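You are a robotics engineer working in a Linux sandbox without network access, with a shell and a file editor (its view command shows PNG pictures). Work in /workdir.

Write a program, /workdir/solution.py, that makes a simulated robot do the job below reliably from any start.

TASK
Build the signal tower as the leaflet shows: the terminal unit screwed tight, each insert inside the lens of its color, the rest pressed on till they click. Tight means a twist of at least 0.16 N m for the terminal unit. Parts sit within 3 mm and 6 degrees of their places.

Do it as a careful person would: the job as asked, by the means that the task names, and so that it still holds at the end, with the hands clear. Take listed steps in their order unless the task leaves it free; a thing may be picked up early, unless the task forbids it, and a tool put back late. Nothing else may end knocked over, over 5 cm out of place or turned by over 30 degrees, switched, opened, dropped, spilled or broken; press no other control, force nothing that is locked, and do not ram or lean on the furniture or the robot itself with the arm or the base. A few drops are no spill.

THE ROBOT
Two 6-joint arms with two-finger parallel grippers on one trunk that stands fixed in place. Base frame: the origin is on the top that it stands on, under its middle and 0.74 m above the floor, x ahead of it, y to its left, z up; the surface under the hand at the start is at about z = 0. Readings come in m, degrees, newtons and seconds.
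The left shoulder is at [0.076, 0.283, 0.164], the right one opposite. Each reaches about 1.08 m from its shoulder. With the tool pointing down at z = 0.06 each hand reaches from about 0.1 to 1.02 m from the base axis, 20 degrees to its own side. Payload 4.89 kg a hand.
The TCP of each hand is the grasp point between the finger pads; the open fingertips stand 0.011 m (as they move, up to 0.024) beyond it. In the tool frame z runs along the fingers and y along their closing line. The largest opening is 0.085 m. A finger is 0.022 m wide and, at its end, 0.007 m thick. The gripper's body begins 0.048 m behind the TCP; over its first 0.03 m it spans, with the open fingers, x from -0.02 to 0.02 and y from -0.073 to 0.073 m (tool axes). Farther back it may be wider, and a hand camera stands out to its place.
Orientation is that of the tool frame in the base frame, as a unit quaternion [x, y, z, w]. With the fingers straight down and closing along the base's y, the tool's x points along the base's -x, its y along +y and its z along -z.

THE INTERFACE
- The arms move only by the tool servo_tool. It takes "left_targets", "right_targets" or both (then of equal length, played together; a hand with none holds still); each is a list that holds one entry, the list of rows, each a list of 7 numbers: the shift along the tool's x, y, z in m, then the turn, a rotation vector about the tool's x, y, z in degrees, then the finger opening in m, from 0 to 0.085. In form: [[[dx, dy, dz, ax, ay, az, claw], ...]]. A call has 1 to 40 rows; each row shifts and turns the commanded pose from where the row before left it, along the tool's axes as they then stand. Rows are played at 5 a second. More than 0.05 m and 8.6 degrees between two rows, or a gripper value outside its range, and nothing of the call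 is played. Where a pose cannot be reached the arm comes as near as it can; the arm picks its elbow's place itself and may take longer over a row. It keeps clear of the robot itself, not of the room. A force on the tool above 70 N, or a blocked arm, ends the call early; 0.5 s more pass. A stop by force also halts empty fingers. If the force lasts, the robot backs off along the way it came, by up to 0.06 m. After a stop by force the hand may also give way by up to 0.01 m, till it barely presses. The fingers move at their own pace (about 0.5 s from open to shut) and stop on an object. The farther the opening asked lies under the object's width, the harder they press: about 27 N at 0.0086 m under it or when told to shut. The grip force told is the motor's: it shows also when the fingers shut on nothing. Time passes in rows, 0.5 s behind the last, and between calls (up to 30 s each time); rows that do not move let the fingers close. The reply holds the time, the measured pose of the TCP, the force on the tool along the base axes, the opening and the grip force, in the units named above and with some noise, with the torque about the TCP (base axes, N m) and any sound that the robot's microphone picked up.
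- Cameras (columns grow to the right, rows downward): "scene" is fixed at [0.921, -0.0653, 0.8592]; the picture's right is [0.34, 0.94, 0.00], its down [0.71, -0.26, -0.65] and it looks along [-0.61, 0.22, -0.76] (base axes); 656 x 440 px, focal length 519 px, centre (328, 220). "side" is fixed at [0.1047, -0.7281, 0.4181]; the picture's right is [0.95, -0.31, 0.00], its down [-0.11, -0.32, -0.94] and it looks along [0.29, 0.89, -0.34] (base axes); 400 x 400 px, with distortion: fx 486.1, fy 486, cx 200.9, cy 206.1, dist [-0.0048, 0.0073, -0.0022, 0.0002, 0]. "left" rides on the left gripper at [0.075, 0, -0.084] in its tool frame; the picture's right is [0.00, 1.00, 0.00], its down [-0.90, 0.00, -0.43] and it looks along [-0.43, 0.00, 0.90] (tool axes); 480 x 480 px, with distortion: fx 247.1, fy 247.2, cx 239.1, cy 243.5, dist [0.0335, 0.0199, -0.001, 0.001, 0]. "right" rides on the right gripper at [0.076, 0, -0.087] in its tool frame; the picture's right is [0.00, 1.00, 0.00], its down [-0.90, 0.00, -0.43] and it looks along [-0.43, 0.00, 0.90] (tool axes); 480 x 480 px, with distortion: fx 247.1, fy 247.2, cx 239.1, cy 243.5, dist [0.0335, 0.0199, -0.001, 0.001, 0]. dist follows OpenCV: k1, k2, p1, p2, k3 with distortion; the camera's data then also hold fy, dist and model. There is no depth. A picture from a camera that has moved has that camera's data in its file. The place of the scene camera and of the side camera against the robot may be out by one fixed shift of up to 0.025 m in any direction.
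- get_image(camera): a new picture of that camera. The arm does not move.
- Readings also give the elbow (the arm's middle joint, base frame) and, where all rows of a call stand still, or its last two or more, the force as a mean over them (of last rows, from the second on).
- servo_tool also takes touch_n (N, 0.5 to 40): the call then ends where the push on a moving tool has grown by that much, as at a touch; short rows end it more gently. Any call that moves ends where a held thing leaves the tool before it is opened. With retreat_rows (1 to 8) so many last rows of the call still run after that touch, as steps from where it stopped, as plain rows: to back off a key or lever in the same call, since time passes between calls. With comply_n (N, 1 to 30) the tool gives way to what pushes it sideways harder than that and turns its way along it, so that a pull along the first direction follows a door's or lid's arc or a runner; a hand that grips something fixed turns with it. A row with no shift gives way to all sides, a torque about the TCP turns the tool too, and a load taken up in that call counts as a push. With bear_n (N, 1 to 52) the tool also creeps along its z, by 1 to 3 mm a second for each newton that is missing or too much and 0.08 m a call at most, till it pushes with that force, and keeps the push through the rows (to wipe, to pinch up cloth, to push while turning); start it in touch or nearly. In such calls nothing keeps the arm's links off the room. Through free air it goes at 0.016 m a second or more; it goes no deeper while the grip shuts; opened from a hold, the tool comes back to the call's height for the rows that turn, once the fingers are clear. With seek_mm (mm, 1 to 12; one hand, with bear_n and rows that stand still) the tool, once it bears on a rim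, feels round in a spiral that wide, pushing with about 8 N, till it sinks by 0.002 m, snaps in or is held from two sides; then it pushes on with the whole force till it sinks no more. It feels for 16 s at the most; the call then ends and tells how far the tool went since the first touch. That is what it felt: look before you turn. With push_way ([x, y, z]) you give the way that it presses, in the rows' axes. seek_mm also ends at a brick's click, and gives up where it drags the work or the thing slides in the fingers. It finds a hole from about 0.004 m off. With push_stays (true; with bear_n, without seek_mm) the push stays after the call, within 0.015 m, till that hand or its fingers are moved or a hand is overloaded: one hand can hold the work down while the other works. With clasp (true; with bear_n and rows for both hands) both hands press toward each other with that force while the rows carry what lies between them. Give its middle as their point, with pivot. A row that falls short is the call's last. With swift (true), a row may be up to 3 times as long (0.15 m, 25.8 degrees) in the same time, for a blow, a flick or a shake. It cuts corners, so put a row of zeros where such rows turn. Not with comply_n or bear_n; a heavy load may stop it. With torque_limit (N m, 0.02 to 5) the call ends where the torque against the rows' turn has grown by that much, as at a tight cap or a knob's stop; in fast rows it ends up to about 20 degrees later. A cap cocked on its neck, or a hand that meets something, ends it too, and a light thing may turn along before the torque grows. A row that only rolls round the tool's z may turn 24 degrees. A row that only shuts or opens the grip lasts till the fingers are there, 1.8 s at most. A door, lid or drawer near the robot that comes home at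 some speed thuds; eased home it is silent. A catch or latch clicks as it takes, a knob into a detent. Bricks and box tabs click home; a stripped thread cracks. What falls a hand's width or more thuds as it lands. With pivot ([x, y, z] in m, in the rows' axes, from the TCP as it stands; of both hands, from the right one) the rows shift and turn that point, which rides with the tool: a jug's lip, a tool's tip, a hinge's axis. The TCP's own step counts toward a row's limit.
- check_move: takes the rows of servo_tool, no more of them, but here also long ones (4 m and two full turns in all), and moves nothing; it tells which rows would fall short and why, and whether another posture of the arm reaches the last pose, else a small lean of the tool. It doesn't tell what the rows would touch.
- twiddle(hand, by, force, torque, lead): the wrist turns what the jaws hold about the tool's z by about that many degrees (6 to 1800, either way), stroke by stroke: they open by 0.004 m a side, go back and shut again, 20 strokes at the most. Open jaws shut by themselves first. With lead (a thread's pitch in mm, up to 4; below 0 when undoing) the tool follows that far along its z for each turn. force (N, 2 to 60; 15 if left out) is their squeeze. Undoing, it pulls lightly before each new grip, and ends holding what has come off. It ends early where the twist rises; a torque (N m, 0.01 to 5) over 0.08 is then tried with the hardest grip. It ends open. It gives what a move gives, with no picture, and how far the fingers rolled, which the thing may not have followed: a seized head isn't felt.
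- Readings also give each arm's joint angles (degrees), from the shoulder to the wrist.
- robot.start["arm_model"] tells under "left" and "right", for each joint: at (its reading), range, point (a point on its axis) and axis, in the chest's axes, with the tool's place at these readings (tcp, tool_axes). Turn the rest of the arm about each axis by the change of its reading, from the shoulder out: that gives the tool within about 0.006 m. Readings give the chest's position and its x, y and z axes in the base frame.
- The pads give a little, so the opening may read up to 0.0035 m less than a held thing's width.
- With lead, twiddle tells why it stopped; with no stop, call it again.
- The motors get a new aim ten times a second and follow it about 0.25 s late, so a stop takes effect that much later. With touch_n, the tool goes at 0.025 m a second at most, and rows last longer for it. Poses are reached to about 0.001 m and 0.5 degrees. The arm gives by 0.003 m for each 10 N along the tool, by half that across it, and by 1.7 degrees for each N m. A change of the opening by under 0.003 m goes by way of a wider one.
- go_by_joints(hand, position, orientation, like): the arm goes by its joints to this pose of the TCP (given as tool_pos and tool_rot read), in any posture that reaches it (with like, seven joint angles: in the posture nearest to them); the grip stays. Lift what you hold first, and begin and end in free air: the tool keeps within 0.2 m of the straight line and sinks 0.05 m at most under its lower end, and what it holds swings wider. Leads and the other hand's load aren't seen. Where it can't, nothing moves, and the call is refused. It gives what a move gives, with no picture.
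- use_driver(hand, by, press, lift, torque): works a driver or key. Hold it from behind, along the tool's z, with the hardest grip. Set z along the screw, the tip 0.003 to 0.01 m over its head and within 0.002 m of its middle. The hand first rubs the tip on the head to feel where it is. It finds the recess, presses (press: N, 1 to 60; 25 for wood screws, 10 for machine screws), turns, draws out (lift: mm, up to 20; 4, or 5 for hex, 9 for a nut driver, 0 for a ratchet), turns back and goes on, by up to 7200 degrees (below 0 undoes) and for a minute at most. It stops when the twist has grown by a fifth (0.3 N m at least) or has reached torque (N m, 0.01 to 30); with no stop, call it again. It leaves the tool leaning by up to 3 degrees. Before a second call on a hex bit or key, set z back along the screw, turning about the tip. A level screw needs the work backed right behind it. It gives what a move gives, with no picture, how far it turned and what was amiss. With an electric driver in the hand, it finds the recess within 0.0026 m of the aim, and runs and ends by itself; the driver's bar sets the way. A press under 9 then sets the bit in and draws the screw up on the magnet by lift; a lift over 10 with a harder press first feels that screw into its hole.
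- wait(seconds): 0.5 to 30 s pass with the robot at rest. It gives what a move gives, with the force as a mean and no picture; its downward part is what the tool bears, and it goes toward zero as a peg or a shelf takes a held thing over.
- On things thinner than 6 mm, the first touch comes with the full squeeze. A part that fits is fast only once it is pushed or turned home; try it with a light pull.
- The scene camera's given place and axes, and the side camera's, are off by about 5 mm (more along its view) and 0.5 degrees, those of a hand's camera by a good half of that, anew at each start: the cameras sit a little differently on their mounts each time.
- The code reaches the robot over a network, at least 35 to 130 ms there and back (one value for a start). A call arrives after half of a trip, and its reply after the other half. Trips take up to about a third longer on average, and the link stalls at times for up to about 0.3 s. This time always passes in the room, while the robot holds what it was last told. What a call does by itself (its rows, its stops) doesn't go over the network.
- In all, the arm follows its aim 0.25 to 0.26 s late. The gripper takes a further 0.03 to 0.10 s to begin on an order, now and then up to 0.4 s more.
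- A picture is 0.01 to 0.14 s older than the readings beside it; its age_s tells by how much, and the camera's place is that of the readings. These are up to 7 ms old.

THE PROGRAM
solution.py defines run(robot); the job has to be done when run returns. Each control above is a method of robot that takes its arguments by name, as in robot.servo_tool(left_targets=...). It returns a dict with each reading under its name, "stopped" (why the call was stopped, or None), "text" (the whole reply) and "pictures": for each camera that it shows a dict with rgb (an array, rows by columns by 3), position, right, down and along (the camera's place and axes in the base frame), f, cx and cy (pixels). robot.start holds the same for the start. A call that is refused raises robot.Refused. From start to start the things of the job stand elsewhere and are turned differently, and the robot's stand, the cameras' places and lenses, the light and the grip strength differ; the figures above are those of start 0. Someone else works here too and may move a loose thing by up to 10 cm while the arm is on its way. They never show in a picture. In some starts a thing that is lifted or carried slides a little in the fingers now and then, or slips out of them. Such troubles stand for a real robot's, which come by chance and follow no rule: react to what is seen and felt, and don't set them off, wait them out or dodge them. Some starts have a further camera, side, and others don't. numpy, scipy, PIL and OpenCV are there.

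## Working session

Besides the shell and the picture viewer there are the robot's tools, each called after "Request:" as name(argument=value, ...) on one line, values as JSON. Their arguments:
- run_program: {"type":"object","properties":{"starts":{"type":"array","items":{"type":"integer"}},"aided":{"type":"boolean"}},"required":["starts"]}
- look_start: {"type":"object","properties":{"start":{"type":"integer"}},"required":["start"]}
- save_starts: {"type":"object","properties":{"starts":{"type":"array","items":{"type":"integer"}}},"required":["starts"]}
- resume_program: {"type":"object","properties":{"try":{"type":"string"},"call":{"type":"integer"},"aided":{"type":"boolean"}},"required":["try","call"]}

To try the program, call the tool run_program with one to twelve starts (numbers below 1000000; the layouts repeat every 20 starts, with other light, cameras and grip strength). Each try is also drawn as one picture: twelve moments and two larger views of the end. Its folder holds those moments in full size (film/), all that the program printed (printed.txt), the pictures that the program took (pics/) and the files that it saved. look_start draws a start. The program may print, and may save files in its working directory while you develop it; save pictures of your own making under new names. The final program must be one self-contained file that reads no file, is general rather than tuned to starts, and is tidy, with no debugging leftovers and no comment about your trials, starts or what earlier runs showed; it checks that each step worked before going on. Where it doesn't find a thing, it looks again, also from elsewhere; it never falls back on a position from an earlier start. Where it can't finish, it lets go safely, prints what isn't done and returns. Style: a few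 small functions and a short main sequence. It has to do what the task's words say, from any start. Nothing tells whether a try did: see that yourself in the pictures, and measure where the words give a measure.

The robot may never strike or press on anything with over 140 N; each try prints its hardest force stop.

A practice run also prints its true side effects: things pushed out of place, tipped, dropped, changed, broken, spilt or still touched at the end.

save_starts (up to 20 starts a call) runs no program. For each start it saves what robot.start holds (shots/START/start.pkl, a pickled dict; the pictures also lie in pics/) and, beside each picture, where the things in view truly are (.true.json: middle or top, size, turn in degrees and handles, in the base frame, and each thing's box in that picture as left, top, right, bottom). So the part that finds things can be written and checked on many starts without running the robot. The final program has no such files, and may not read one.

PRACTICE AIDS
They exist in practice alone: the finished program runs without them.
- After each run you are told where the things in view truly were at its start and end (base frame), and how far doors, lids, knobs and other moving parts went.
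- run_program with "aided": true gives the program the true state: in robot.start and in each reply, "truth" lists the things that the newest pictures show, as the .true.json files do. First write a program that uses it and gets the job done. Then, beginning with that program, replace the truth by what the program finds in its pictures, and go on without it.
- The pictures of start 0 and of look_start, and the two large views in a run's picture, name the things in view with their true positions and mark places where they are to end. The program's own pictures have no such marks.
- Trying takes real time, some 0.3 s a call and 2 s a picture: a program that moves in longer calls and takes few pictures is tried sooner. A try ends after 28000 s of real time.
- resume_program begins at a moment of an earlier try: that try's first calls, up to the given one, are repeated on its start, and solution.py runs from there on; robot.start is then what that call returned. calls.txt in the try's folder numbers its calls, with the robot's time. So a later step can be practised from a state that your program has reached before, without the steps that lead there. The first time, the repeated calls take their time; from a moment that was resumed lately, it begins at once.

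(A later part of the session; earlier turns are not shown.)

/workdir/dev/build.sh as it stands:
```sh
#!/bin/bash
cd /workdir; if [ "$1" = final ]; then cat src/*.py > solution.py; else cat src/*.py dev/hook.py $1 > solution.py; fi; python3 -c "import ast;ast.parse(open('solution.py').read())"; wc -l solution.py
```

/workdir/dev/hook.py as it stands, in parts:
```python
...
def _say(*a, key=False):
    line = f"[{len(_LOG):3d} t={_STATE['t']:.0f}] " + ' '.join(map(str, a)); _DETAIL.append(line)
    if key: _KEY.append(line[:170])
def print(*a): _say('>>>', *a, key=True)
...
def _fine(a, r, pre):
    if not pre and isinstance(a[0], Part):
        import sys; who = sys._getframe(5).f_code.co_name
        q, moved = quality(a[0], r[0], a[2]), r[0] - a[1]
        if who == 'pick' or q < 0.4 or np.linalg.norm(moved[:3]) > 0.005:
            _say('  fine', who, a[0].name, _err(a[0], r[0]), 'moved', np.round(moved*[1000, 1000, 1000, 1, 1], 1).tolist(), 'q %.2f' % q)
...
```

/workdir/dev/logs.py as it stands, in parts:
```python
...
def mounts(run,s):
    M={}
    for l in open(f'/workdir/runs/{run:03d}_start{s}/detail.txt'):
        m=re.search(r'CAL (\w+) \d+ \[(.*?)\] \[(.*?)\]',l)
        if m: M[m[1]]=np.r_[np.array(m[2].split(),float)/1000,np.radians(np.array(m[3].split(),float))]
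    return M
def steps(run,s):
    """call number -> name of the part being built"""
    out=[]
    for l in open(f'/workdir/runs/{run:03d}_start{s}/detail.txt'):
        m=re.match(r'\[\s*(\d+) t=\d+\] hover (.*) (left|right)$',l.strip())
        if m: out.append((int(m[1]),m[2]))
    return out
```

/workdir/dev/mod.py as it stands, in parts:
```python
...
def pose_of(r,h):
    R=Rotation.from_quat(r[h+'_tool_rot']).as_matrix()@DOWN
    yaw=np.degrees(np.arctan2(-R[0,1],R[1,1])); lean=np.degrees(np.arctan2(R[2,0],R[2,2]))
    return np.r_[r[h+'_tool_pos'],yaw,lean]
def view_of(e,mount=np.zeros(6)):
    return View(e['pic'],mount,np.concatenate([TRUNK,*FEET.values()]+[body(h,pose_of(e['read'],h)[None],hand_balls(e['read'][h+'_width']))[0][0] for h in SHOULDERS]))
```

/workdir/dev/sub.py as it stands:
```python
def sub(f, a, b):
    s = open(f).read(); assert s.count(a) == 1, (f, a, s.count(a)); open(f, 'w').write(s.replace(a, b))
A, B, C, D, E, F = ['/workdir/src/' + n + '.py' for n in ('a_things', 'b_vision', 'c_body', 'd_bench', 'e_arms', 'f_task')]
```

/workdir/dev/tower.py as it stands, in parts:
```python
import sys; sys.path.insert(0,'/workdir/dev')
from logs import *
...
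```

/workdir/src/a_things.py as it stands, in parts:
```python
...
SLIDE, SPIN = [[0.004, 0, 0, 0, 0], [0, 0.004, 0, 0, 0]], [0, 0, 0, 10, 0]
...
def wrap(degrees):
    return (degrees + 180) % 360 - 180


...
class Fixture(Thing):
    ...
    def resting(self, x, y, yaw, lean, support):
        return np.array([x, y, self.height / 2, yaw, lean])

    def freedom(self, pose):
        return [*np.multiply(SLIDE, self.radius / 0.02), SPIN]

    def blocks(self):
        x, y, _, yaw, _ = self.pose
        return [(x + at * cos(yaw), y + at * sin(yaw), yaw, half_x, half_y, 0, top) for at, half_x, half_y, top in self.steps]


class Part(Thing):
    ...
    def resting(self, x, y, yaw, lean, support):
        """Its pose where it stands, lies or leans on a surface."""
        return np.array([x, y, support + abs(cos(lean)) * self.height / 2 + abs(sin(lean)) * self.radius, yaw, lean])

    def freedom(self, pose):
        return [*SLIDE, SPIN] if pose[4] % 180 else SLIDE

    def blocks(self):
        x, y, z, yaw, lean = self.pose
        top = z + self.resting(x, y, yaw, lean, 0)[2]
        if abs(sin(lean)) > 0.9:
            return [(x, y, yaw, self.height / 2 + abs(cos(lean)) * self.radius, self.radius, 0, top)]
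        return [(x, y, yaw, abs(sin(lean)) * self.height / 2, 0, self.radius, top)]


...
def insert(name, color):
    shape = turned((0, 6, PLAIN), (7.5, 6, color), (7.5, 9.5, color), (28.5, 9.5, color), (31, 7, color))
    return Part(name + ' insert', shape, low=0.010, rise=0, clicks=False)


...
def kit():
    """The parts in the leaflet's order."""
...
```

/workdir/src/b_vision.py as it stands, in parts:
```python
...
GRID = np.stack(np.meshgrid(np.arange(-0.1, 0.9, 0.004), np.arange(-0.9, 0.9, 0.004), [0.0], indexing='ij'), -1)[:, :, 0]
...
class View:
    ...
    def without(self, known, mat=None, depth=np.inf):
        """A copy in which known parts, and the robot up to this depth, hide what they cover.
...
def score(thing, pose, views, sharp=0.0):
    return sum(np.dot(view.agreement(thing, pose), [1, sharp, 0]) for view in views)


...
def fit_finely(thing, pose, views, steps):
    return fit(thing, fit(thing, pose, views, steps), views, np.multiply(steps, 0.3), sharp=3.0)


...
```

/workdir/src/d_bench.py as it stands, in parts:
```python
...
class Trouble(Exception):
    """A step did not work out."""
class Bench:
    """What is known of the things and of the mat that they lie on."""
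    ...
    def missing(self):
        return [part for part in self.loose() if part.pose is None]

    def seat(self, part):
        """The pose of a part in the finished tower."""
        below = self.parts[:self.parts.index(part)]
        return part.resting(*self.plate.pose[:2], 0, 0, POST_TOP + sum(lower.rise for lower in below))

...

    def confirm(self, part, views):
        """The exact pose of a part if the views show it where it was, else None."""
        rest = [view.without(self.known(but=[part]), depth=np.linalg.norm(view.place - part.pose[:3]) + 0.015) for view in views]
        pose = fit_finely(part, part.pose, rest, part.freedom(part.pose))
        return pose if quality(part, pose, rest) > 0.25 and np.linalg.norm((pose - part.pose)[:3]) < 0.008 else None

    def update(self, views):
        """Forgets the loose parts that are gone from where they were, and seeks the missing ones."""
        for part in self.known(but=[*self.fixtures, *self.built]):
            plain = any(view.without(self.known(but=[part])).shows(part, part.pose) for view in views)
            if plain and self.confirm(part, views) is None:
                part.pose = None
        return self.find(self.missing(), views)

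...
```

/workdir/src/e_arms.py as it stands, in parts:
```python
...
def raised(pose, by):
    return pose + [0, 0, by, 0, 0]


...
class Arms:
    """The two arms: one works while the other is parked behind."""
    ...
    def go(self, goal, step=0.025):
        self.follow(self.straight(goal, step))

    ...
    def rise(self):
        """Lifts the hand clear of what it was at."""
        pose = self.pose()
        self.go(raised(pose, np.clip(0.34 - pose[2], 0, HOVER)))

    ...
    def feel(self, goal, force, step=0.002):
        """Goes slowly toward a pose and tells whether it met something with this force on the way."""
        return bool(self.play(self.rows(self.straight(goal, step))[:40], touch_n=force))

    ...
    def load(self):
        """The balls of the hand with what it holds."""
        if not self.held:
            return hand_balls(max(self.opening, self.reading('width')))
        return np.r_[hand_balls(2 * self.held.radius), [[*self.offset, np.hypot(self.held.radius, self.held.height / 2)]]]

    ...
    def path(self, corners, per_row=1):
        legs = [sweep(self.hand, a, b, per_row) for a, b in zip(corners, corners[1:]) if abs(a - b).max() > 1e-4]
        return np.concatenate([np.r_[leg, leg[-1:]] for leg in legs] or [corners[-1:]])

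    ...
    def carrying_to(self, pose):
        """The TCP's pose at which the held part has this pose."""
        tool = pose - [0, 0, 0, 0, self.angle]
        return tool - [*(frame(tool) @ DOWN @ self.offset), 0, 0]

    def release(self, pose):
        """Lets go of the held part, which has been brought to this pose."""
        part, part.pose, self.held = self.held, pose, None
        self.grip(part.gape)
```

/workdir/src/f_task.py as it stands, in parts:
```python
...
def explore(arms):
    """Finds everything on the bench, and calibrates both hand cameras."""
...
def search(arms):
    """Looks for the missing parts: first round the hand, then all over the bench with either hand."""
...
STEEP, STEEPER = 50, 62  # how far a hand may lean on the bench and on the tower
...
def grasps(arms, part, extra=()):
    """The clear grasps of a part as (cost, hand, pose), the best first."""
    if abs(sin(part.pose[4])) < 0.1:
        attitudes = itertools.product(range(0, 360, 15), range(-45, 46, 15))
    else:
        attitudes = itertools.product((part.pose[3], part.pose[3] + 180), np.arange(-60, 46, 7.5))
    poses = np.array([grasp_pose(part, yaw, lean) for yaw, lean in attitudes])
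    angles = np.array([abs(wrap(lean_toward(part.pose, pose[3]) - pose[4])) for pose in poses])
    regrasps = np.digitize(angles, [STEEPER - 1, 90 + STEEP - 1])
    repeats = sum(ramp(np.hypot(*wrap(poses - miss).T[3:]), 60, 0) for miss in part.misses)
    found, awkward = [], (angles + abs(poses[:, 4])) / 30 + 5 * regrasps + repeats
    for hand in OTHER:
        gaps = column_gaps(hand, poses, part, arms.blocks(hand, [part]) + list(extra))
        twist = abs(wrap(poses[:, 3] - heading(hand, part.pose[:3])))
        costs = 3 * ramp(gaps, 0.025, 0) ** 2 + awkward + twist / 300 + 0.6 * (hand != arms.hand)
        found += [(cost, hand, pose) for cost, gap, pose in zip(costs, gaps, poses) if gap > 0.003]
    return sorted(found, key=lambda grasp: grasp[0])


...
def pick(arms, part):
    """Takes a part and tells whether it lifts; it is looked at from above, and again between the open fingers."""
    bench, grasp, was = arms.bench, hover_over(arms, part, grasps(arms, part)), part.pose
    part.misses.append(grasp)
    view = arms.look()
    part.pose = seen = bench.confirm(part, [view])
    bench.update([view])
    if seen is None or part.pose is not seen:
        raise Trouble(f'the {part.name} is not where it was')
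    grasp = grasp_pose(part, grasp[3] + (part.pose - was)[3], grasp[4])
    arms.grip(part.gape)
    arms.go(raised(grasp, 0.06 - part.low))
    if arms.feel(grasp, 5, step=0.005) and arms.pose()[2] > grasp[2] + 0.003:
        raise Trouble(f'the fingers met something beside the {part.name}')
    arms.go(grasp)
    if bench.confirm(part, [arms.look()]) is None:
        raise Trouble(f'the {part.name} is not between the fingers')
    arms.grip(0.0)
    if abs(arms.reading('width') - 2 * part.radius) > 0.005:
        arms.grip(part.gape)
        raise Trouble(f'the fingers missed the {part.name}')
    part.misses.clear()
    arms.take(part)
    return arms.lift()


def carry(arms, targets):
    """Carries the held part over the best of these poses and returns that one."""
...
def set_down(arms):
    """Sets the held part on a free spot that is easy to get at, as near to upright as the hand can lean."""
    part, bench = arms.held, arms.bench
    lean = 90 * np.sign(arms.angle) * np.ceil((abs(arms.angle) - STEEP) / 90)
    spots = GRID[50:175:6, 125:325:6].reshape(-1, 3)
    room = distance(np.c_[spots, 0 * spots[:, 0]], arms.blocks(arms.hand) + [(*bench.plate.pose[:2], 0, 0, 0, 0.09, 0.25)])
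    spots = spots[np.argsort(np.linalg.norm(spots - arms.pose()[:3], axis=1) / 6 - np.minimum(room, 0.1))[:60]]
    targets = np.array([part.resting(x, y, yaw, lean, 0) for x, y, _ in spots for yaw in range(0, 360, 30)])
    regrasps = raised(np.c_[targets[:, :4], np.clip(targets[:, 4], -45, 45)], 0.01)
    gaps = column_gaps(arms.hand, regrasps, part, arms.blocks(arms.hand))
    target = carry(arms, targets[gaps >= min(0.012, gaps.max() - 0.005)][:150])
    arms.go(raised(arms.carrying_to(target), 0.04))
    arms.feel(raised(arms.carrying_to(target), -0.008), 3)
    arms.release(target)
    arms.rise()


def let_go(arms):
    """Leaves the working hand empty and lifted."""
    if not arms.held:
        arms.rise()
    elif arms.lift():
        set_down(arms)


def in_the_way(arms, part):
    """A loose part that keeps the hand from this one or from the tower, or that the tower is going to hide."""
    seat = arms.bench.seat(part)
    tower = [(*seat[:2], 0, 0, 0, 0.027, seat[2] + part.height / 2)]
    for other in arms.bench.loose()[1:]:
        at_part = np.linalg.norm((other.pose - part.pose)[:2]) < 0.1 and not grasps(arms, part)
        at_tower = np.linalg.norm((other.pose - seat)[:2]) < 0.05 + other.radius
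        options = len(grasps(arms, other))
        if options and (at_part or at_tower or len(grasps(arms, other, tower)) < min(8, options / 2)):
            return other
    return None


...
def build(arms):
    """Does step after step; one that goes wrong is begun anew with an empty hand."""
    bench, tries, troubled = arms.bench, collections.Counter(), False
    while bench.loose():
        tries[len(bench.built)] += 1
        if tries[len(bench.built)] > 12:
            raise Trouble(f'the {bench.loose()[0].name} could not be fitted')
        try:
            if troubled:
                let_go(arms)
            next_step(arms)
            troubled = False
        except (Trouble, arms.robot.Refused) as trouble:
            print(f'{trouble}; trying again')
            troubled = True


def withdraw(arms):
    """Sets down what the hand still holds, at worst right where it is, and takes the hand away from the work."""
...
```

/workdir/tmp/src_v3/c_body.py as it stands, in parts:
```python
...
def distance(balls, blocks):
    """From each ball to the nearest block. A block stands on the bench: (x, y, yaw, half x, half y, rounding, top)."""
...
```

View /workdir/tmp/a.png

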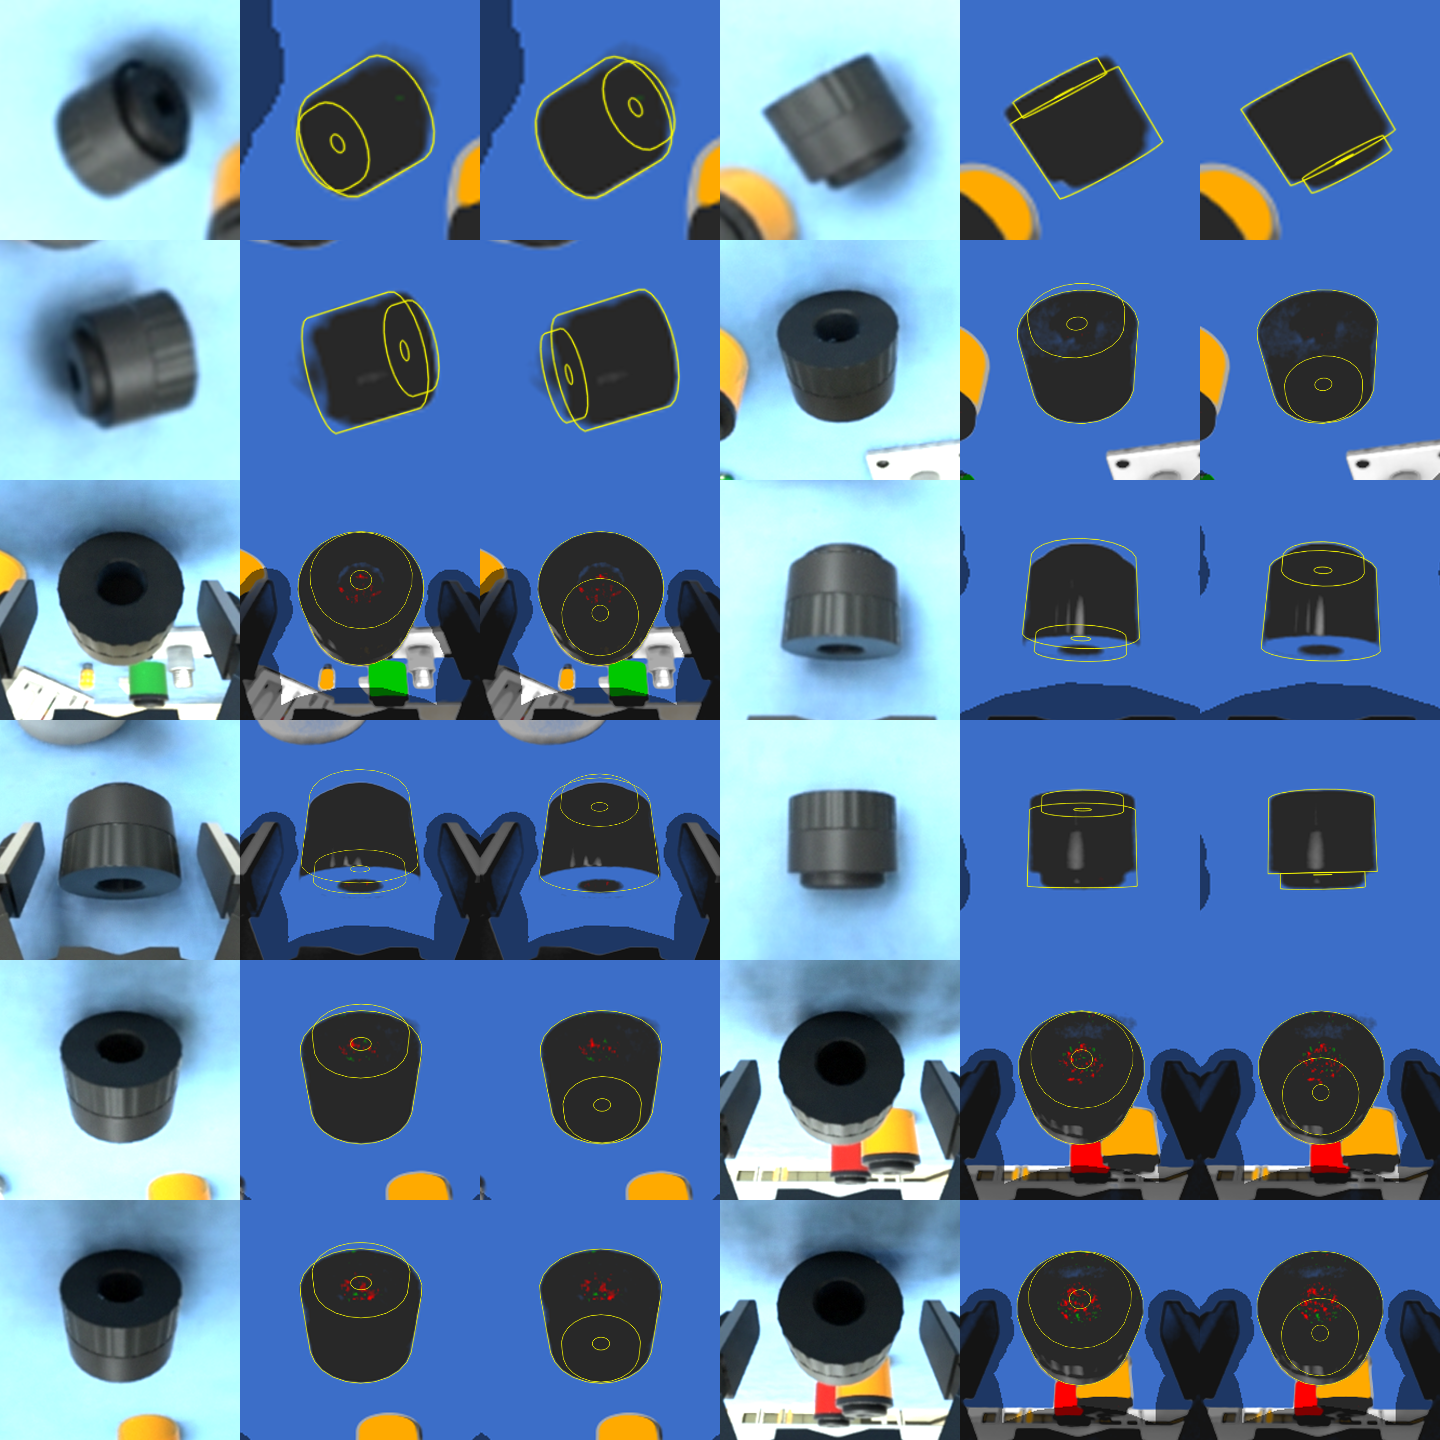

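```bash
cd /workdir && cat > tmp/v8.py <<'EOF'
import sys; sys.path.insert(0,'dev')
from mod import *; from logs import *
run,s,name,a,b=int(sys.argv[1]),int(sys.argv[2]),sys.argv[3],int(sys.argv[4]),int(sys.argv[5])
d,P=load(run,s); last=None
for k,(n,kw,r) in enumerate(d['log']):
    if not a<=k+1<=b or n=='check_move': continue
    h=kw.get('hand') or kw.get('camera') or ('left' if 'left_targets' in kw else 'right')
    t=[(t['centre'],t['tilt']) for t in r.get('truth') or [] if t['name']==name]
    if t!=last and h+'_tool_pos' in r: print(k+1,n[:5],kw.get('touch_n',''),(pose_of(r,h)*[1000,1000,1000,1,1]).round(),r[h+'_width'],t)
    last=t
EOF
python3 tmp/v8.py 24 9 "top cap" 555 660 | head -40; sed -n '/\[18[5-9] /,/\[207 /p' runs/024_start17/detail.txt | cut -c1-260 | head -20
```

```text
561 servo  [347. -25.  25.  45. -45.] 0.0537 [([0.339, -0.033, 0.01], 179)]
562 servo 15 [346. -25.  37.  45. -45.] 0.0537 [([0.339, -0.033, 0.022], 179)]
563 servo  [346. -26. 113.  45. -45.] 0.0537 [([0.339, -0.033, 0.098], 179)]
565 servo  [375. -48. 110.  30.  45.] 0.0537 [([0.388, -0.041, 0.101], 89)]
566 servo  [375. -47.  78.  30.  45.] 0.0537 [([0.388, -0.039, 0.068], 89)]
567 servo 3 [376. -48.  37.  30.  45.] 0.0537 [([0.389, -0.04, 0.027], 89)]
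568 servo  [376. -47.  37.  30.  45.] 0.0772 [([0.429, -0.014, 0.01], 178)]
569 servo  [376. -46. 113.  30.  45.] 0.0772 [([0.429, -0.014, 0.01], 180)]
591 servo  [422. -20.  26.  30.  45.] 0.0535 [([0.43, -0.015, 0.01], 178)]
592 servo 15 [423. -19.  37.  30.  45.] 0.0535 [([0.431, -0.014, 0.022], 179)]
593 servo  [423. -19. 114.  30.  45.] 0.0535 [([0.431, -0.014, 0.099], 178)]
595 servo  [425.  -8. 111.  30. -45.] 0.0535 [([0.411, -0.016, 0.101], 89)]
596 servo  [426.  -9.  75.  30. -45.] 0.0535 [([0.412, -0.017, 0.065], 89)]
597 servo 3 [427.  -8.  37.  30. -45.] 0.0535 [([0.413, -0.016, 0.027], 89)]
598 servo  [427.  -8.  37.  30. -45.] 0.0775 [([0.373, -0.045, 0.01], 180)]
599 servo  [426.  -9. 112.  30. -45.] 0.0775 [([0.373, -0.044, 0.01], 180)]
612 servo  [382. -40.  26.  30. -45.] 0.054 [([0.373, -0.045, 0.01], 179)]
613 servo 15 [382. -40.  38.  30. -45.] 0.054 [([0.373, -0.044, 0.023], 179)]
614 servo  [382. -40. 113.  30. -45.] 0.054 [([0.374, -0.045, 0.098], 178)]
616 servo  [373. -47. 110.  30.  45.] 0.054 [([0.387, -0.039, 0.101], 89)]
617 servo  [374. -48.  76.  30.  45.] 0.054 [([0.388, -0.04, 0.066], 89)]
618 servo 3 [374. -48.  37.  30.  45.] 0.054 [([0.388, -0.04, 0.027], 89)]
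619 servo  [374. -48.  37.  30.  45.] 0.0774 [([0.431, -0.019, 0.009], 179)]
620 servo  [373. -47. 112.  30.  45.] 0.0774 [([0.431, -0.019, 0.01], 180)]
630 servo 5 [427. -48.  37.  93.  30.] 0.0771 [([0.511, 0.025, 0.01], 180)]
646 servo  [509.  34.  26. 105. -45.] 0.0537 [([0.512, 0.024, 0.01], 179)]
647 servo 15 [509.  34.  38. 105. -45.] 0.0537 [([0.512, 0.025, 0.021], 179)]
648 servo  [508.  33. 114. 105. -45.] 0.0537 [([0.511, 0.023, 0.098], 179)]
650 servo  [484.  16. 111.  90.  45.] 0.0537 [([0.484, 0.032, 0.102], 89)]
651 servo  [484.  17.  76.  90.  45.] 0.0537 [([0.484, 0.033, 0.066], 89)]
652 servo 3 [485.  16.  36.  90.  45.] 0.0537 [([0.485, 0.032, 0.027], 89)]
653 servo  [485.  16.  36.  90.  45.] 0.0777 [([0.482, 0.081, 0.01], 180)]
[185 t=379] DROP amber lens [310.  49. 224.] tower [310.  50.]
[186 t=382] servo_tool {} [309.7, 49.6, 224.4] F [0.6, 0.4, 0.1] w 0.0 ['heard: thud']
[186 t=382] heard thud
[186 t=382]     TRACK slide amber lens [-1.  -0.4 10.  -0.2] -> [ -0.   -0.3 132.4  -0.3] tcp [310.  50. 224.] 
[186 t=382] >>> the amber lens slipped out of the fingers; trying again
[187 t=384] SEARCH  right
[196 t=395]   find amber lens [250.5, 229.1, 26.5] yaw 122 lean 90.0 err [-0.5, -0.9, -0.5] true tilt 90
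[196 t=395]   find amber insert [216.6, 279.1, 9.5] yaw 65 lean 90.0 err [-0.4, -1.9, -0.5] true tilt 90
[196 t=395] === PUT ON amber insert  right
[196 t=395] hover amber insert  right
[200 t=409] CHECK left hand would fall short: row 15, 16, 17, 18 (row 15: the arm would meet the robot's body; short by 0.052 m and 6.0 degrees; no clear posture reaches the last pose from here; it does with the tool turned by [-7.0, 10.0, -8.0] de
[201 t=409] CHECK left hand would fall short: row 14, 15, 16, 17, 18 (row 14: the arm would meet the robot's body; short by 0.01 m and 1.0 degrees; no clear posture reaches the last pose from here; it does with the tool turned by [-14.0, 6.0, 0.0] 
[201 t=409] >>> no hand gets at the amber insert; trying again
[202 t=410] === PUT ON amber insert  left
[202 t=410] hover amber insert  left
[203 t=410] CHECK left hand would fall short: row 15, 16, 17, 18 (row 15: the arm would meet the robot's body; short by 0.05 m and 6.0 degrees; no clear posture reaches the last pose from here; it does with the tool turned by [-7.0, 10.0, -8.0] deg
[204 t=410] CHECK left hand would fall short: row 14, 15, 16, 17, 18 (row 14: the arm would meet the robot's body; short by 0.009 m and 1.0 degrees; no clear posture reaches the last pose from here; it does with the tool turned by [-14.0, 6.0, 0.0]
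[204 t=410] >>> no hand gets at the amber insert; trying again
[205 t=413] === PUT ON amber insert  left
[205 t=413] hover amber insert  left
```

```bash
cd /workdir && cat > tmp/g1.py <<'EOF'
import sys; sys.path.insert(0,'dev')
from mod import *; from logs import *
class R: pass
def fake(run,s,k=-1):
    d,P=load(run,s); r=R(); r.start=[x[2] for x in d['log'][:k] if 'left_tool_pos' in x[2] and x[2]['left_tool_pos'] is not None][-1]
    b=Bench(); a=Arms(r,b); b.mat=(np.array([-0.05,-0.6]),np.array([0.75,0.6])); return a,b
if __name__=='__main__':
    a,b=fake(24,17,205); a.hand='left'
    b.leaflet.pose=np.array([0.652,0.291,0.133,-4,0]); b.plate.pose=np.array([0.31,0.05,0.022,0,0]); b.stand.pose=np.array([0.38,0.34,0.006,0,0])
    for p in b.parts[:3]: p.pose=b.seat(p); b.built.append(p)
    ins,lens=b.parts[3:5]; ins.pose=np.array([0.2166,0.2791,0.0095,65,90]); lens.pose=np.array([0.2505,0.229,0.0265,122,90])
    print([(round(c,1),h,p[3:].tolist()) for c,h,p in grasps(a,ins)])
    print([(round(c,1),h,p[3:].tolist()) for c,h,p in grasps(a,lens)])
    lens.pose=None
    print([(round(c,1),h,p[3:].tolist()) for c,h,p in grasps(a,ins)])
EOF
python3 tmp/g1.py
```

```text
[(np.float64(17.7), 'left', [65.0, -52.5]), (np.float64(18.2), 'left', [65.0, -60.0])]
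[(np.float64(3.1), 'left', [302.0, -37.5]), (np.float64(3.1), 'left', [302.0, -30.0]), (np.float64(3.4), 'left', [302.0, -45.0]), (np.float64(3.8), 'left', [122.0, 30.0]), (np.float64(4.0), 'right', [302.0, -30.0]), (np.float64(4.2), 'right', [122.0, 30.0]), (np.float64(4.3), 'left', [122.0, 37.5]), (np.float64(4.6), 'right', [302.0, -37.5]), (np.float64(4.7), 'right', [122.0, 37.5]), (np.float64(4.7), 'left', [122.0, 45.0]), (np.float64(8.1), 'left', [302.0, -22.5]), (np.float64(8.1), 'left', [302.0, -15.0]), (np.float64(8.1), 'left', [302.0, -7.5]), (np.float64(8.1), 'left', [302.0, 0.0]), (np.float64(8.5), 'left', [122.0, 0.0]), (np.float64(8.5), 'left', [122.0, 7.5]), (np.float64(8.5), 'left', [122.0, 15.0]), (np.float64(8.5), 'left', [122.0, 22.5]), (np.float64(8.8), 'right', [122.0, 0.0]), (np.float64(8.8), 'right', [122.0, 7.5]), (np.float64(8.8), 'right', [122.0, 15.0]), (np.float64(8.8), 'right', [122.0, 22.5]), (np.float64(9.0), 'right', [302.0, -22.5]), (np.float64(9.0), 'right', [302.0, -15.0]), (np.float64(9.0), 'right', [302.0, -7.5]), (np.float64(9.0), 'right', [302.0, 0.0]), (np.float64(9.3), 'right', [122.0, -7.5]), (np.float64(9.6), 'right', [302.0, 7.5]), (np.float64(10.4), 'right', [122.0, -15.0]), (np.float64(11.4), 'right', [302.0, 15.0])]
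[(np.float64(3.2), 'left', [65.0, 30.0]), (np.float64(3.2), 'left', [65.0, 37.5]), (np.float64(3.2), 'left', [65.0, 45.0]), (np.float64(3.4), 'left', [245.0, -60.0]), (np.float64(3.4), 'left', [245.0, -52.5]), (np.float64(3.4), 'left', [245.0, -45.0]), (np.float64(3.4), 'left', [245.0, -37.5]), (np.float64(3.4), 'left', [245.0, -30.0]), (np.float64(8.6), 'right', [65.0, 7.5]), (np.float64(8.6), 'right', [65.0, 15.0]), (np.float64(8.6), 'right', [65.0, 0.0]), (np.float64(8.7), 'right', [65.0, 22.5]), (np.float64(10.7), 'right', [65.0, -7.5]), (np.float64(16.7), 'left', [65.0, -52.5]), (np.float64(17.2), 'left', [65.0, -60.0])]
```

```bash
cd /workdir && cat > tmp/v9.py <<'EOF'
import sys; sys.path.insert(0,'dev')
from mod import *; from logs import *
NAME={'insert':'led insert','lens':'lens module','unit':'terminal unit','buzzer':'buzzer','cap':'top cap'}
K={p.name:p for p in kit()}; res=collections.defaultdict(list)
for a in sys.argv[1:]:
    run,s=map(int,a.split(':')); d,P=load(run,s); M=mounts(run,s)
    for k,name in steps(run,s):
        es=[e for e in P if e['k']>k][:1]
        if not es or name.strip() not in K: continue
        e=es[0]; p=K[name.strip()]; tcp=np.array(e['read'][e['hand']+'_tool_pos'])
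        ts=[t for t in e['truth'] if t['name']==NAME[p.name.split()[-1]]]
        if not ts: continue
        t=min(ts,key=lambda t:np.linalg.norm(t['centre'][:2]-tcp[:2])); c=np.array(t['centre'])
        if np.linalg.norm(c[:2]-tcp[:2])>0.025 or 10<t['tilt']<170 or c[2]>0.04: continue
        v=view_of(e,M[e['hand']]); v=v.without([],depth=np.linalg.norm(v.place-c)+0.015)
        sc=[score(p,fit_finely(p,np.r_[c,0,l],[v],SLIDE),[v],1.0) for l in (0,180)]
        res[p.name.split()[-1],t['tilt']>90].append(round((sc[0]-sc[1])/max(sc),2))
for k,v in res.items(): print(k,np.sort(v).tolist()[:14],len(v))
EOF
python3 tmp/v9.py $(cat tmp/all20.txt | tr ' ' '\n' | grep -v '^15:' | tr '\n' ' ') 24:5 24:1 24:13 24:6 24:9 24:12 23:8 23:5
```

```text
('unit', False) [0.15, 0.17, 0.18, 0.18, 0.18, 0.18, 0.19, 0.19, 0.19, 0.19, 0.19, 0.19, 0.19, 0.19] 39
('insert', False) [0.55, 0.63, 0.63, 0.63, 0.64, 0.64, 0.64, 0.64, 0.64, 0.65, 0.65, 0.65, 0.65, 0.65] 84
('lens', False) [1.0, 1.0, 1.0, 1.0, 1.63, 1.69, 1.7, 1.71, 1.72, 1.72, 1.73, 1.73, 1.74, 1.74] 83
('buzzer', False) [0.22, 0.23, 0.24, 0.43, 0.48, 0.49, 0.5, 0.51, 0.51, 0.52, 0.52, 0.52, 0.52, 0.52] 27
('cap', False) [0.24, 0.25, 0.25, 0.25, 0.26, 0.26, 0.26, 0.26, 0.26, 0.26, 0.26, 0.26, 0.26, 0.26] 46
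('cap', True) [-1.4, -0.89, -0.78, -0.67, -0.35, -0.35, -0.31, -0.31, -0.31, -0.29, -0.29, -0.29, -0.28, -0.28] 20
('lens', True) [-1.76, -0.96, -0.95, -0.95, -0.94, -0.94, 4.93] 7
('unit', True) [-0.14, -0.13, -0.12, -0.1, -0.09] 5
('buzzer', True) [-0.53] 1
```

```bash
cd /workdir && python3 - <<'EOF'
import sys; sys.path.insert(0,'/workdir/dev')
from sub import *
sub(D, '''    def confirm(self, part, views):
        """The exact pose of a part if the views show it where it was, else None."""''', '''    def confirm(self, part, views, flips=(0,)):
        """The exact pose of a part if the views show it where it was, tipped by one of the flips; else None."""''')
sub(D, '''        pose = fit_finely(part, part.pose, rest, part.freedom(part.pose))
''', '''        fits = [fit_finely(part, part.pose + [0, 0, 0, 0, flip], rest, part.freedom(part.pose)) for flip in flips]
        pose = max(fits, key=lambda pose: score(part, pose, rest, sharp=1.0))
''')
sub(F, '''    part.pose = seen = bench.confirm(part, [view])
    bench.update([view])
    if seen is None or part.pose is not seen:
        raise Trouble(f'the {part.name} is not where it was')''', '''    part.pose = seen = bench.confirm(part, [view], flips=(0, 180))
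    bench.update([view])
    if seen is None or part.pose is not seen or seen[4] != was[4]:
        raise Trouble(f'the {part.name} is not as it was')''')
sub(F, '''    lean = 90 * np.sign(arms.angle) * np.ceil((abs(arms.angle) - STEEP) / 90)
''', '''    lean = 90 * np.sign(arms.angle) * np.ceil((abs(arms.angle) - STEEP) / 90)
    if part.height < part.radius and 90 < arms.angle < 140:  # too flat to lie: from its rim, it tips onto its foot
        lean = arms.angle - 78
''')
sub(F, '''(angles + abs(poses[:, 4])) / 30 + 5 * regrasps + repeats''', '''(angles + abs(poses[:, 4])) / 30 + regrasps * (5 - poses[:, 4] / 90) + repeats''')
sub(F, '''< 0.1 and not grasps(arms, part)''', '''< 0.1 and len(grasps(arms, part)) < 4''')
sub(F, '''tries[len(bench.built)] > 12''', '''tries[len(bench.built)] > 15''')
EOF
sed -i "s/who = sys._getframe(5).f_code.co_name/who = sys._getframe(6).f_code.co_name/" dev/hook.py
cat > dev/exp7.py <<'EOF'

_RNG = np.random.default_rng(int(_time.time()*1000) % 100000)
def _tip(arms, part):
    g = globals(); old = g['grasps']
    g['grasps'] = lambda a, p, extra=(): [x for x in old(a, p, extra) if x[2][4] == 45 and (not p.pose[4] or abs(wrap(x[2][3] - p.pose[3])) < 1)]
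    try:
        pick(arms, part)
    finally: g['grasps'] = old
    lean = arms.angle - 45; bench = arms.bench
    spots = GRID[75:150:6, 150:300:6].reshape(-1, 3)
    room = distance(np.c_[spots, 0 * spots[:, 0]], arms.blocks(arms.hand) + [(*bench.plate.pose[:2], 0, 0, 0, 0.06, 0.25)])
    spots = spots[np.argsort(np.linalg.norm(spots - arms.pose()[:3], axis=1) / 3 - np.minimum(room, 0.06))[:12]]
    target = carry(arms, [part.resting(x, y, yaw, lean, 0) for x, y, _ in spots for yaw in range(0, 360, 30)])
    arms.go(raised(arms.carrying_to(target), 0.025)); arms.feel(raised(arms.carrying_to(target), -0.008), 3)
    arms.release(target); arms.rise()
def _experiment(robot):
    bench = Bench(); arms = Arms(robot, bench); explore(arms)
    P = bench.parts
    for part, n in ((P[0], _RNG.integers(1, 3)), (P[8], 1), (P[7], _RNG.integers(1, 3)), (P[_RNG.integers(1, 7)], 2)):
        for _ in range(n):
            try:
                _tip(arms, part); _say('TIPPED', part.name, key=True)
            except Trouble as t:
                _say('tip failed', t, key=True); let_go(arms)
                if bench.missing(): search(arms)
    for part in P: part.pose = None
    _say('START', [(t['name'], t['tilt']) for t in _STATE['truth'] if t['tilt'] > 5], key=True)
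    try:
        build(arms); print('built')
    except Trouble as t: print(t)
    withdraw(arms)
EOF
dev/build.sh dev/exp7.py; python3 --version
```

```text
1216 solution.py
Python 3.13.15
```

Request:
run_program(starts=[3,4,10,11,15,18], aided=true)

```text
start 3: the program ran to its end; ended at 916 s after 500 calls; force stops 0; side effects: none; picture: runs/025_start3/film.png
truly, at the start (base frame, m): led insert middle [0.324, 0.145, 0.016], turned -176.0 degrees; led insert middle [0.226, -0.024, 0.016], turned 20.0 degrees; led insert middle [0.435, -0.024, 0.016], turned 9.0 degrees; terminal unit middle [0.352, -0.152, 0.022], turned -8.0 degrees; lens module middle [0.476, -0.188, 0.026], turned 46.0 degrees; lens module middle [0.439, -0.395, 0.026], turned -172.0 degrees; lens module middle [0.364, 0.076, 0.026], turned 2.0 degrees; buzzer middle [0.181, 0.233, 0.019], turned 32.0 degrees; top cap middle [0.074, -0.194, 0.01], turned -178.0 degrees; leaflet middle [0.609, 0.286, 0.133], turned -92.0 degrees; lamp stand middle [0.38, 0.24, 0.006], turned -90.0 degrees
truly, at the end (base frame, m): led insert middle [0.311, -0.05, 0.082], turned 168.0 degrees; led insert middle [0.31, -0.051, 0.126], turned 21.0 degrees; led insert middle [0.31, -0.05, 0.17], turned 8.0 degrees; terminal unit middle [0.31, -0.05, 0.052], turned 40.0 degrees; lens module middle [0.31, -0.05, 0.092], turned -104.0 degrees; lens module middle [0.31, -0.05, 0.136], turned -112.0 degrees; lens module middle [0.31, -0.05, 0.18], turned 2.0 degrees; buzzer middle [0.31, -0.05, 0.217], turned 165.0 degrees; top cap middle [0.31, -0.05, 0.238], turned 137.0 degrees
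[ 88 t=153] TIPPED terminal unit
[105 t=178] TIPPED terminal unit
[122 t=207] TIPPED top cap
[139 t=233] TIPPED buzzer
[159 t=276] TIPPED buzzer
[176 t=302] TIPPED green lens
[179 t=306] tip failed the green lens is not as it was
[180 t=310] START [('terminal unit', 179)]
[180 t=310] SEARCH  left
[212 t=364] SETDOWN terminal unit left
[221 t=380] >>> the terminal unit is not as it was; trying again
[225 t=388] >>> the terminal unit is not as it was; trying again
[416 t=778] SETDOWN buzzer right
[425 t=793] >>> the buzzer is not as it was; trying again
[462 t=858] SETDOWN top cap right
[471 t=873] >>> the top cap is not as it was; trying again
[497 t=913] >>> built
[500 t=916] cpu 117.7

start 4: the program ran to its end; ended at 816 s after 432 calls; force stops 10, the hardest at 70 N; side effects: none; picture: runs/025_start4/film.png
truly, at the start (base frame, m): led insert middle [0.236, 0.052, 0.016], turned -176.0 degrees; led insert middle [0.431, 0.243, 0.016], turned 96.0 degrees; led insert middle [0.253, 0.226, 0.016], turned 95.0 degrees; terminal unit middle [0.35, 0.072, 0.022], turned -14.0 degrees; lens module middle [0.3, -0.3, 0.026], turned -170.0 degrees; lens module middle [0.187, -0.099, 0.026], turned 38.0 degrees; lens module middle [0.366, -0.185, 0.026], turned 2.0 degrees; buzzer middle [0.15, 0.144, 0.019], turned -89.0 degrees; top cap middle [0.466, -0.225, 0.01], turned 113.0 degrees; leaflet middle [0.584, 0.199, 0.133], turned -86.0 degrees; lamp stand middle [0.38, 0.24, 0.006], turned -90.0 degrees
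truly, at the end (base frame, m): led insert middle [0.31, -0.05, 0.082], turned 169.0 degrees; led insert middle [0.311, -0.05, 0.126], turned 81.0 degrees; led insert middle [0.31, -0.05, 0.17], turned 64.0 degrees; terminal unit middle [0.31, -0.05, 0.052], turned -5.0 degrees; lens module middle [0.31, -0.05, 0.092], turned -125.0 degrees; lens module middle [0.31, -0.05, 0.136], turned 37.0 degrees; lens module middle [0.31, -0.05, 0.18], turned 17.0 degrees; buzzer middle [0.31, -0.05, 0.217], turned -104.0 degrees; top cap middle [0.495, -0.257, 0.01], turned 32.0 degrees
ose is now the measured one; trying again
[381 t=743] SETDOWN top cap right
[383 t=745] >>> the right arm was stopped: stopped in row 6 (right hand): the force on the tool passed its limit at 70 N (the readings are from after the stop); the comma
[385 t=749] SETDOWN top cap right
[387 t=751] >>> the right arm was stopped: stopped in row 5 (right hand): the arm was blocked; the commanded pose is now the measured one; trying again
[389 t=754] SETDOWN top cap right
[391 t=756] >>> the right arm was stopped: stopped in row 5 (right hand): the force on the tool passed its limit at 70 N (the readings are from after the stop); the comma
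[393 t=760] SETDOWN top cap right
[395 t=762] >>> the right arm was stopped: stopped in row 2 (right hand): the arm was blocked; the commanded pose is now the measured one; trying again
[397 t=765] SETDOWN top cap right
[399 t=767] >>> the right arm was stopped: stopped in row 2 (right hand): the force on the tool passed its limit at 70 N (the readings are from after the stop); the comma
[401 t=770] SETDOWN top cap right
[403 t=772] >>> the right arm was stopped: stopped in row 3 (right hand): the force on the tool passed its limit at 70 N (the readings are from after the stop); the comma
[405 t=775] SETDOWN top cap right
[407 t=778] >>> the right arm was stopped: stopped in row 7 (right hand): the arm was blocked (hand on something outside); the commanded pose is now the measured one; try
[409 t=781] SETDOWN top cap right
[411 t=783] >>> the right arm was stopped: stopped in row 2 (right hand): the force on the tool passed its limit at 70 N (the readings are from after the stop); the comma
[413 t=786] SETDOWN top cap right
[415 t=788] >>> the right arm was stopped: stopped in row 4 (right hand): the force on the tool passed its limit at 70 N (the readings are from after the stop); the comma
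[417 t=792] SETDOWN top cap right
[419 t=793] >>> the right arm was stopped: stopped in row 2 (right hand): the force on the tool passed its limit at 70 N (the readings are from after the stop); the comma
[419 t=793] >>> the top cap could not be fitted
[421 t=796] SETDOWN top cap right
[423 t=798] >>> the right arm was stopped: stopped in row 3 (right hand): the arm was blocked; the commanded pose is now the measured one
[425 t=801] SETDOWN top cap right
[427 t=803] >>> the right arm was stopped: stopped in row 5 (right hand): the force on the tool passed its limit at 70 N (the readings are from after the stop); the comma
[432 t=816] cpu 95.0

start 10: the program ran to its end; ended at 778 s after 419 calls; force stops 0; side effects: none; picture: runs/025_start10/film.png
truly, at the start (base frame, m): led insert middle [0.334, -0.008, 0.016], turned 79.0 degrees; led insert middle [0.291, 0.091, 0.016], turned 95.0 degrees; led insert middle [0.461, 0.142, 0.016], turned 0.0 degrees; terminal unit middle [0.141, 0.283, 0.022], turned -176.0 degrees; lens module middle [0.266, -0.202, 0.026], turned -165.0 degrees; lens module middle [0.361, -0.208, 0.026], turned 91.0 degrees; lens module middle [0.355, 0.107, 0.026], turned -80.0 degrees; buzzer middle [0.109, -0.019, 0.019], turned -117.0 degrees; top cap middle [0.362, -0.094, 0.01], turned 165.0 degrees; leaflet middle [0.626, 0.151, 0.133], turned -87.0 degrees; lamp stand middle [0.33, 0.29, 0.006], turned -90.0 degrees
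truly, at the end (base frame, m): led insert middle [0.26, 0.0, 0.082], turned 79.0 degrees; led insert middle [0.26, 0.0, 0.126], turned 80.0 degrees; led insert middle [0.26, 0.0, 0.17], turned -30.0 degrees; terminal unit middle [0.26, 0.0, 0.052], turned 44.0 degrees; lens module middle [0.26, 0.0, 0.092], turned -144.0 degrees; lens module middle [0.26, 0.0, 0.136], turned 91.0 degrees; lens module middle [0.26, 0.0, 0.18], turned -96.0 degrees; buzzer middle [0.26, 0.0, 0.217], turned -126.0 degrees; top cap middle [0.26, 0.0, 0.238], turned -180.0 degrees
[ 88 t=147] TIPPED terminal unit
[108 t=191] TIPPED terminal unit
[111 t=198] tip failed the top cap is not as it was
[112 t=201] SEARCH  left
[129 t=225] tip failed the buzzer is not between the fingers
[147 t=250] TIPPED green lens
[147 t=250] tip failed no hand gets at the green lens
[148 t=251] START [('terminal unit', 180), ('lens module', 90)]
[148 t=251] SEARCH  left
[160 t=278] >>> the terminal unit is not as it was; trying again
[172 t=295] SETDOWN terminal unit left
[181 t=311] >>> the terminal unit is not as it was; trying again
[185 t=319] >>> the terminal unit is not as it was; trying again
[416 t=774] >>> built
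[419 t=778] cpu 99.6

start 11: the program ran to its end; ended at 851 s after 449 calls; force stops 0; side effects: none; picture: runs/025_start11/film.png
truly, at the start (base frame, m): led insert middle [0.382, -0.04, 0.016], turned -87.0 degrees; led insert middle [0.403, 0.213, 0.016], turned -25.0 degrees; led insert middle [0.366, 0.045, 0.016], turned -165.0 degrees; terminal unit middle [0.307, 0.112, 0.022], turned 178.0 degrees; lens module middle [0.334, -0.11, 0.026], turned -150.0 degrees; lens module middle [0.264, -0.436, 0.026], turned 179.0 degrees; lens module middle [0.262, -0.304, 0.026], turned -73.0 degrees; buzzer middle [0.235, 0.317, 0.019], turned -145.0 degrees; top cap middle [0.531, -0.199, 0.01], turned 114.0 degrees; leaflet middle [0.595, 0.191, 0.133], turned -92.0 degrees; lamp stand middle [0.33, 0.29, 0.006], turned -90.0 degrees
truly, at the end (base frame, m): led insert middle [0.261, 0.0, 0.082], turned -72.0 degrees; led insert middle [0.26, 0.0, 0.126], turned 19.0 degrees; led insert middle [0.26, 0.0, 0.17], turned -165.0 degrees; terminal unit middle [0.26, 0.0, 0.052], turned 27.0 degrees; lens module middle [0.26, 0.0, 0.092], turned -136.0 degrees; lens module middle [0.26, 0.0, 0.136], turned -91.0 degrees; lens module middle [0.26, 0.0, 0.18], turned -58.0 degrees; buzzer middle [0.26, 0.0, 0.217], turned 132.0 degrees; top cap middle [0.506, -0.208, 0.01], turned -177.0 degrees; lamp stand middle [0.33, 0.29, 0.006], turned -90.0 degrees; leaflet middle [0.595, 0.191, 0.133], turned -92.0 degrees
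[ 88 t=160] TIPPED terminal unit
[105 t=186] TIPPED terminal unit
[122 t=213] TIPPED top cap
[139 t=241] TIPPED buzzer
[156 t=266] TIPPED amber insert
[156 t=266] tip failed no hand gets at the amber insert
[157 t=267] START [('led insert', 90), ('terminal unit', 180), ('buzzer', 90), ('top cap', 180)]
[157 t=267] SEARCH  right
[189 t=323] SETDOWN terminal unit right
[412 t=778] SETDOWN top cap left
[412 t=778] >>> no way is clear for the top cap; trying again
[414 t=782] SETDOWN top cap left
[414 t=782] >>> no way is clear for the top cap; trying again
[416 t=785] SETDOWN top cap left
[416 t=785] >>> no way is clear for the top cap; trying again
[418 t=789] SETDOWN top cap left
[418 t=789] >>> no way is clear for the top cap; trying again
[420 t=792] SETDOWN top cap left
[420 t=792] >>> no way is clear for the top cap; trying again
[422 t=794] SETDOWN top cap left
[422 t=794] >>> no way is clear for the top cap; trying again
[424 t=797] SETDOWN top cap left
[424 t=797] >>> no way is clear for the top cap; trying again
[426 t=800] SETDOWN top cap left
[426 t=800] >>> no way is clear for the top cap; trying again
[428 t=803] SETDOWN top cap left
[428 t=803] >>> no way is clear for the top cap; trying again
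[430 t=806] SETDOWN top cap left
[430 t=806] >>> no way is clear for the top cap; trying again
[432 t=809] SETDOWN top cap left
[432 t=809] >>> no way is clear for the top cap; trying again
[434 t=812] SETDOWN top cap left
[434 t=812] >>> no way is clear for the top cap; trying again
[436 t=815] SETDOWN top cap left
[436 t=815] >>> no way is clear for the top cap; trying again
[438 t=818] SETDOWN top cap left
[438 t=818] >>> no way is clear for the top cap; trying again
[440 t=821] SETDOWN top cap left
[440 t=821] >>> no way is clear for the top cap; trying again
[440 t=821] >>> the top cap could not be fitted
[442 t=824] SETDOWN top cap left
[442 t=824] >>> no way is clear for the top cap
[444 t=827] SETDOWN top cap left
[444 t=827] >>> no way is clear for the top cap
[449 t=851] cpu 100.2

start 15: the program ran to its end; ended at 829 s after 452 calls; force stops 0; side effects: none; picture: runs/025_start15/film.png
truly, at the start (base frame, m): led insert middle [0.434, 0.219, 0.016], turned 152.0 degrees; led insert middle [0.404, 0.548, 0.016], turned -100.0 degrees; led insert middle [0.192, 0.224, 0.016], turned 52.0 degrees; terminal unit middle [0.466, 0.093, 0.022], turned 79.0 degrees; lens module middle [0.481, -0.196, 0.026], turned 28.0 degrees; lens module middle [0.184, -0.149, 0.026], turned 80.0 degrees; lens module middle [0.232, -0.006, 0.026], turned -117.0 degrees; buzzer middle [0.181, 0.36, 0.019], turned 117.0 degrees; top cap middle [0.516, -0.092, 0.01], turned -119.0 degrees; leaflet middle [0.568, 0.497, 0.133], turned -85.0 degrees; lamp stand middle [0.38, 0.44, 0.006], turned -90.0 degrees
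truly, at the end (base frame, m): led insert middle [0.31, 0.15, 0.082], turned 137.0 degrees; led insert middle [0.31, 0.151, 0.126], turned -159.0 degrees; led insert middle [0.31, 0.15, 0.17], turned 38.0 degrees; terminal unit middle [0.31, 0.15, 0.052], turned 81.0 degrees; lens module middle [0.31, 0.15, 0.092], turned 48.0 degrees; lens module middle [0.31, 0.15, 0.136], turned 126.0 degrees; lens module middle [0.31, 0.15, 0.18], turned -105.0 degrees; buzzer middle [0.31, 0.15, 0.217], turned 33.0 degrees; top cap middle [0.31, 0.15, 0.238], turned 76.0 degrees
[ 73 t=125] tip failed the terminal unit is not as it was
[ 77 t=130] tip failed the terminal unit is not as it was
[ 95 t=159] TIPPED top cap
[121 t=198] tip failed the left arm fell short
[123 t=202] SETDOWN buzzer left
[153 t=244] TIPPED buzzer
[170 t=273] TIPPED red lens
[173 t=276] tip failed the red lens is not as it was
[174 t=280] START [('lens module', 90), ('buzzer', 90), ('top cap', 180)]
[174 t=280] SEARCH  left
[414 t=768] SETDOWN top cap right
[423 t=784] >>> the top cap is not as it was; trying again
[449 t=824] >>> built
[452 t=829] cpu 104.1

start 18: the program ran to its end; ended at 912 s after 512 calls; force stops 0; side effects: none; picture: runs/025_start18/film.png
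truly, at the start (base frame, m): led insert middle [0.274, 0.322, 0.016], turned -108.0 degrees; led insert middle [0.179, 0.211, 0.016], turned -40.0 degrees; led insert middle [0.373, -0.098, 0.016], turned -160.0 degrees; terminal unit middle [0.108, -0.007, 0.022], turned 175.0 degrees; lens module middle [0.158, -0.248, 0.026], turned -62.0 degrees; lens module middle [0.288, -0.566, 0.026], turned -84.0 degrees; lens module middle [0.264, -0.284, 0.026], turned -29.0 degrees; buzzer middle [0.34, -0.018, 0.019], turned 128.0 degrees; top cap middle [0.408, -0.357, 0.01], turned -130.0 degrees; leaflet middle [0.516, 0.061, 0.133], turned -90.0 degrees; lamp stand middle [0.33, 0.19, 0.006], turned -90.0 degrees
truly, at the end (base frame, m): led insert middle [0.26, -0.101, 0.082], turned -143.0 degrees; led insert middle [0.26, -0.1, 0.17], turned -159.0 degrees; terminal unit middle [0.26, -0.1, 0.052], turned 133.0 degrees; lens module middle [0.26, -0.1, 0.092], turned 73.0 degrees; lens module middle [0.26, -0.1, 0.136], turned 17.0 degrees; lens module middle [0.26, -0.1, 0.18], turned -14.0 degrees; buzzer middle [0.26, -0.1, 0.217], turned -79.0 degrees; top cap middle [0.26, -0.1, 0.238], turned -15.0 degrees
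[ 71 t=131] tip failed the terminal unit is not as it was
[ 72 t=133] SEARCH  right
[ 95 t=172] TIPPED top cap
[112 t=199] TIPPED buzzer
[129 t=223] TIPPED buzzer
[146 t=247] TIPPED green insert
[146 t=247] tip failed no hand gets at the green insert
[147 t=249] START [('buzzer', 180), ('top cap', 180)]
[147 t=249] SEARCH  right
[235 t=477] >>> the green lens slipped out of the fingers; trying again
[236 t=478] SEARCH  left
[421 t=757] SETDOWN buzzer left
[430 t=770] >>> the buzzer is not as it was; trying again
[434 t=777] >>> the buzzer is not as it was; trying again
[474 t=854] SETDOWN top cap right
[483 t=869] >>> the top cap is not as it was; trying again
[509 t=909] >>> built
[512 t=912] cpu 113.5
```

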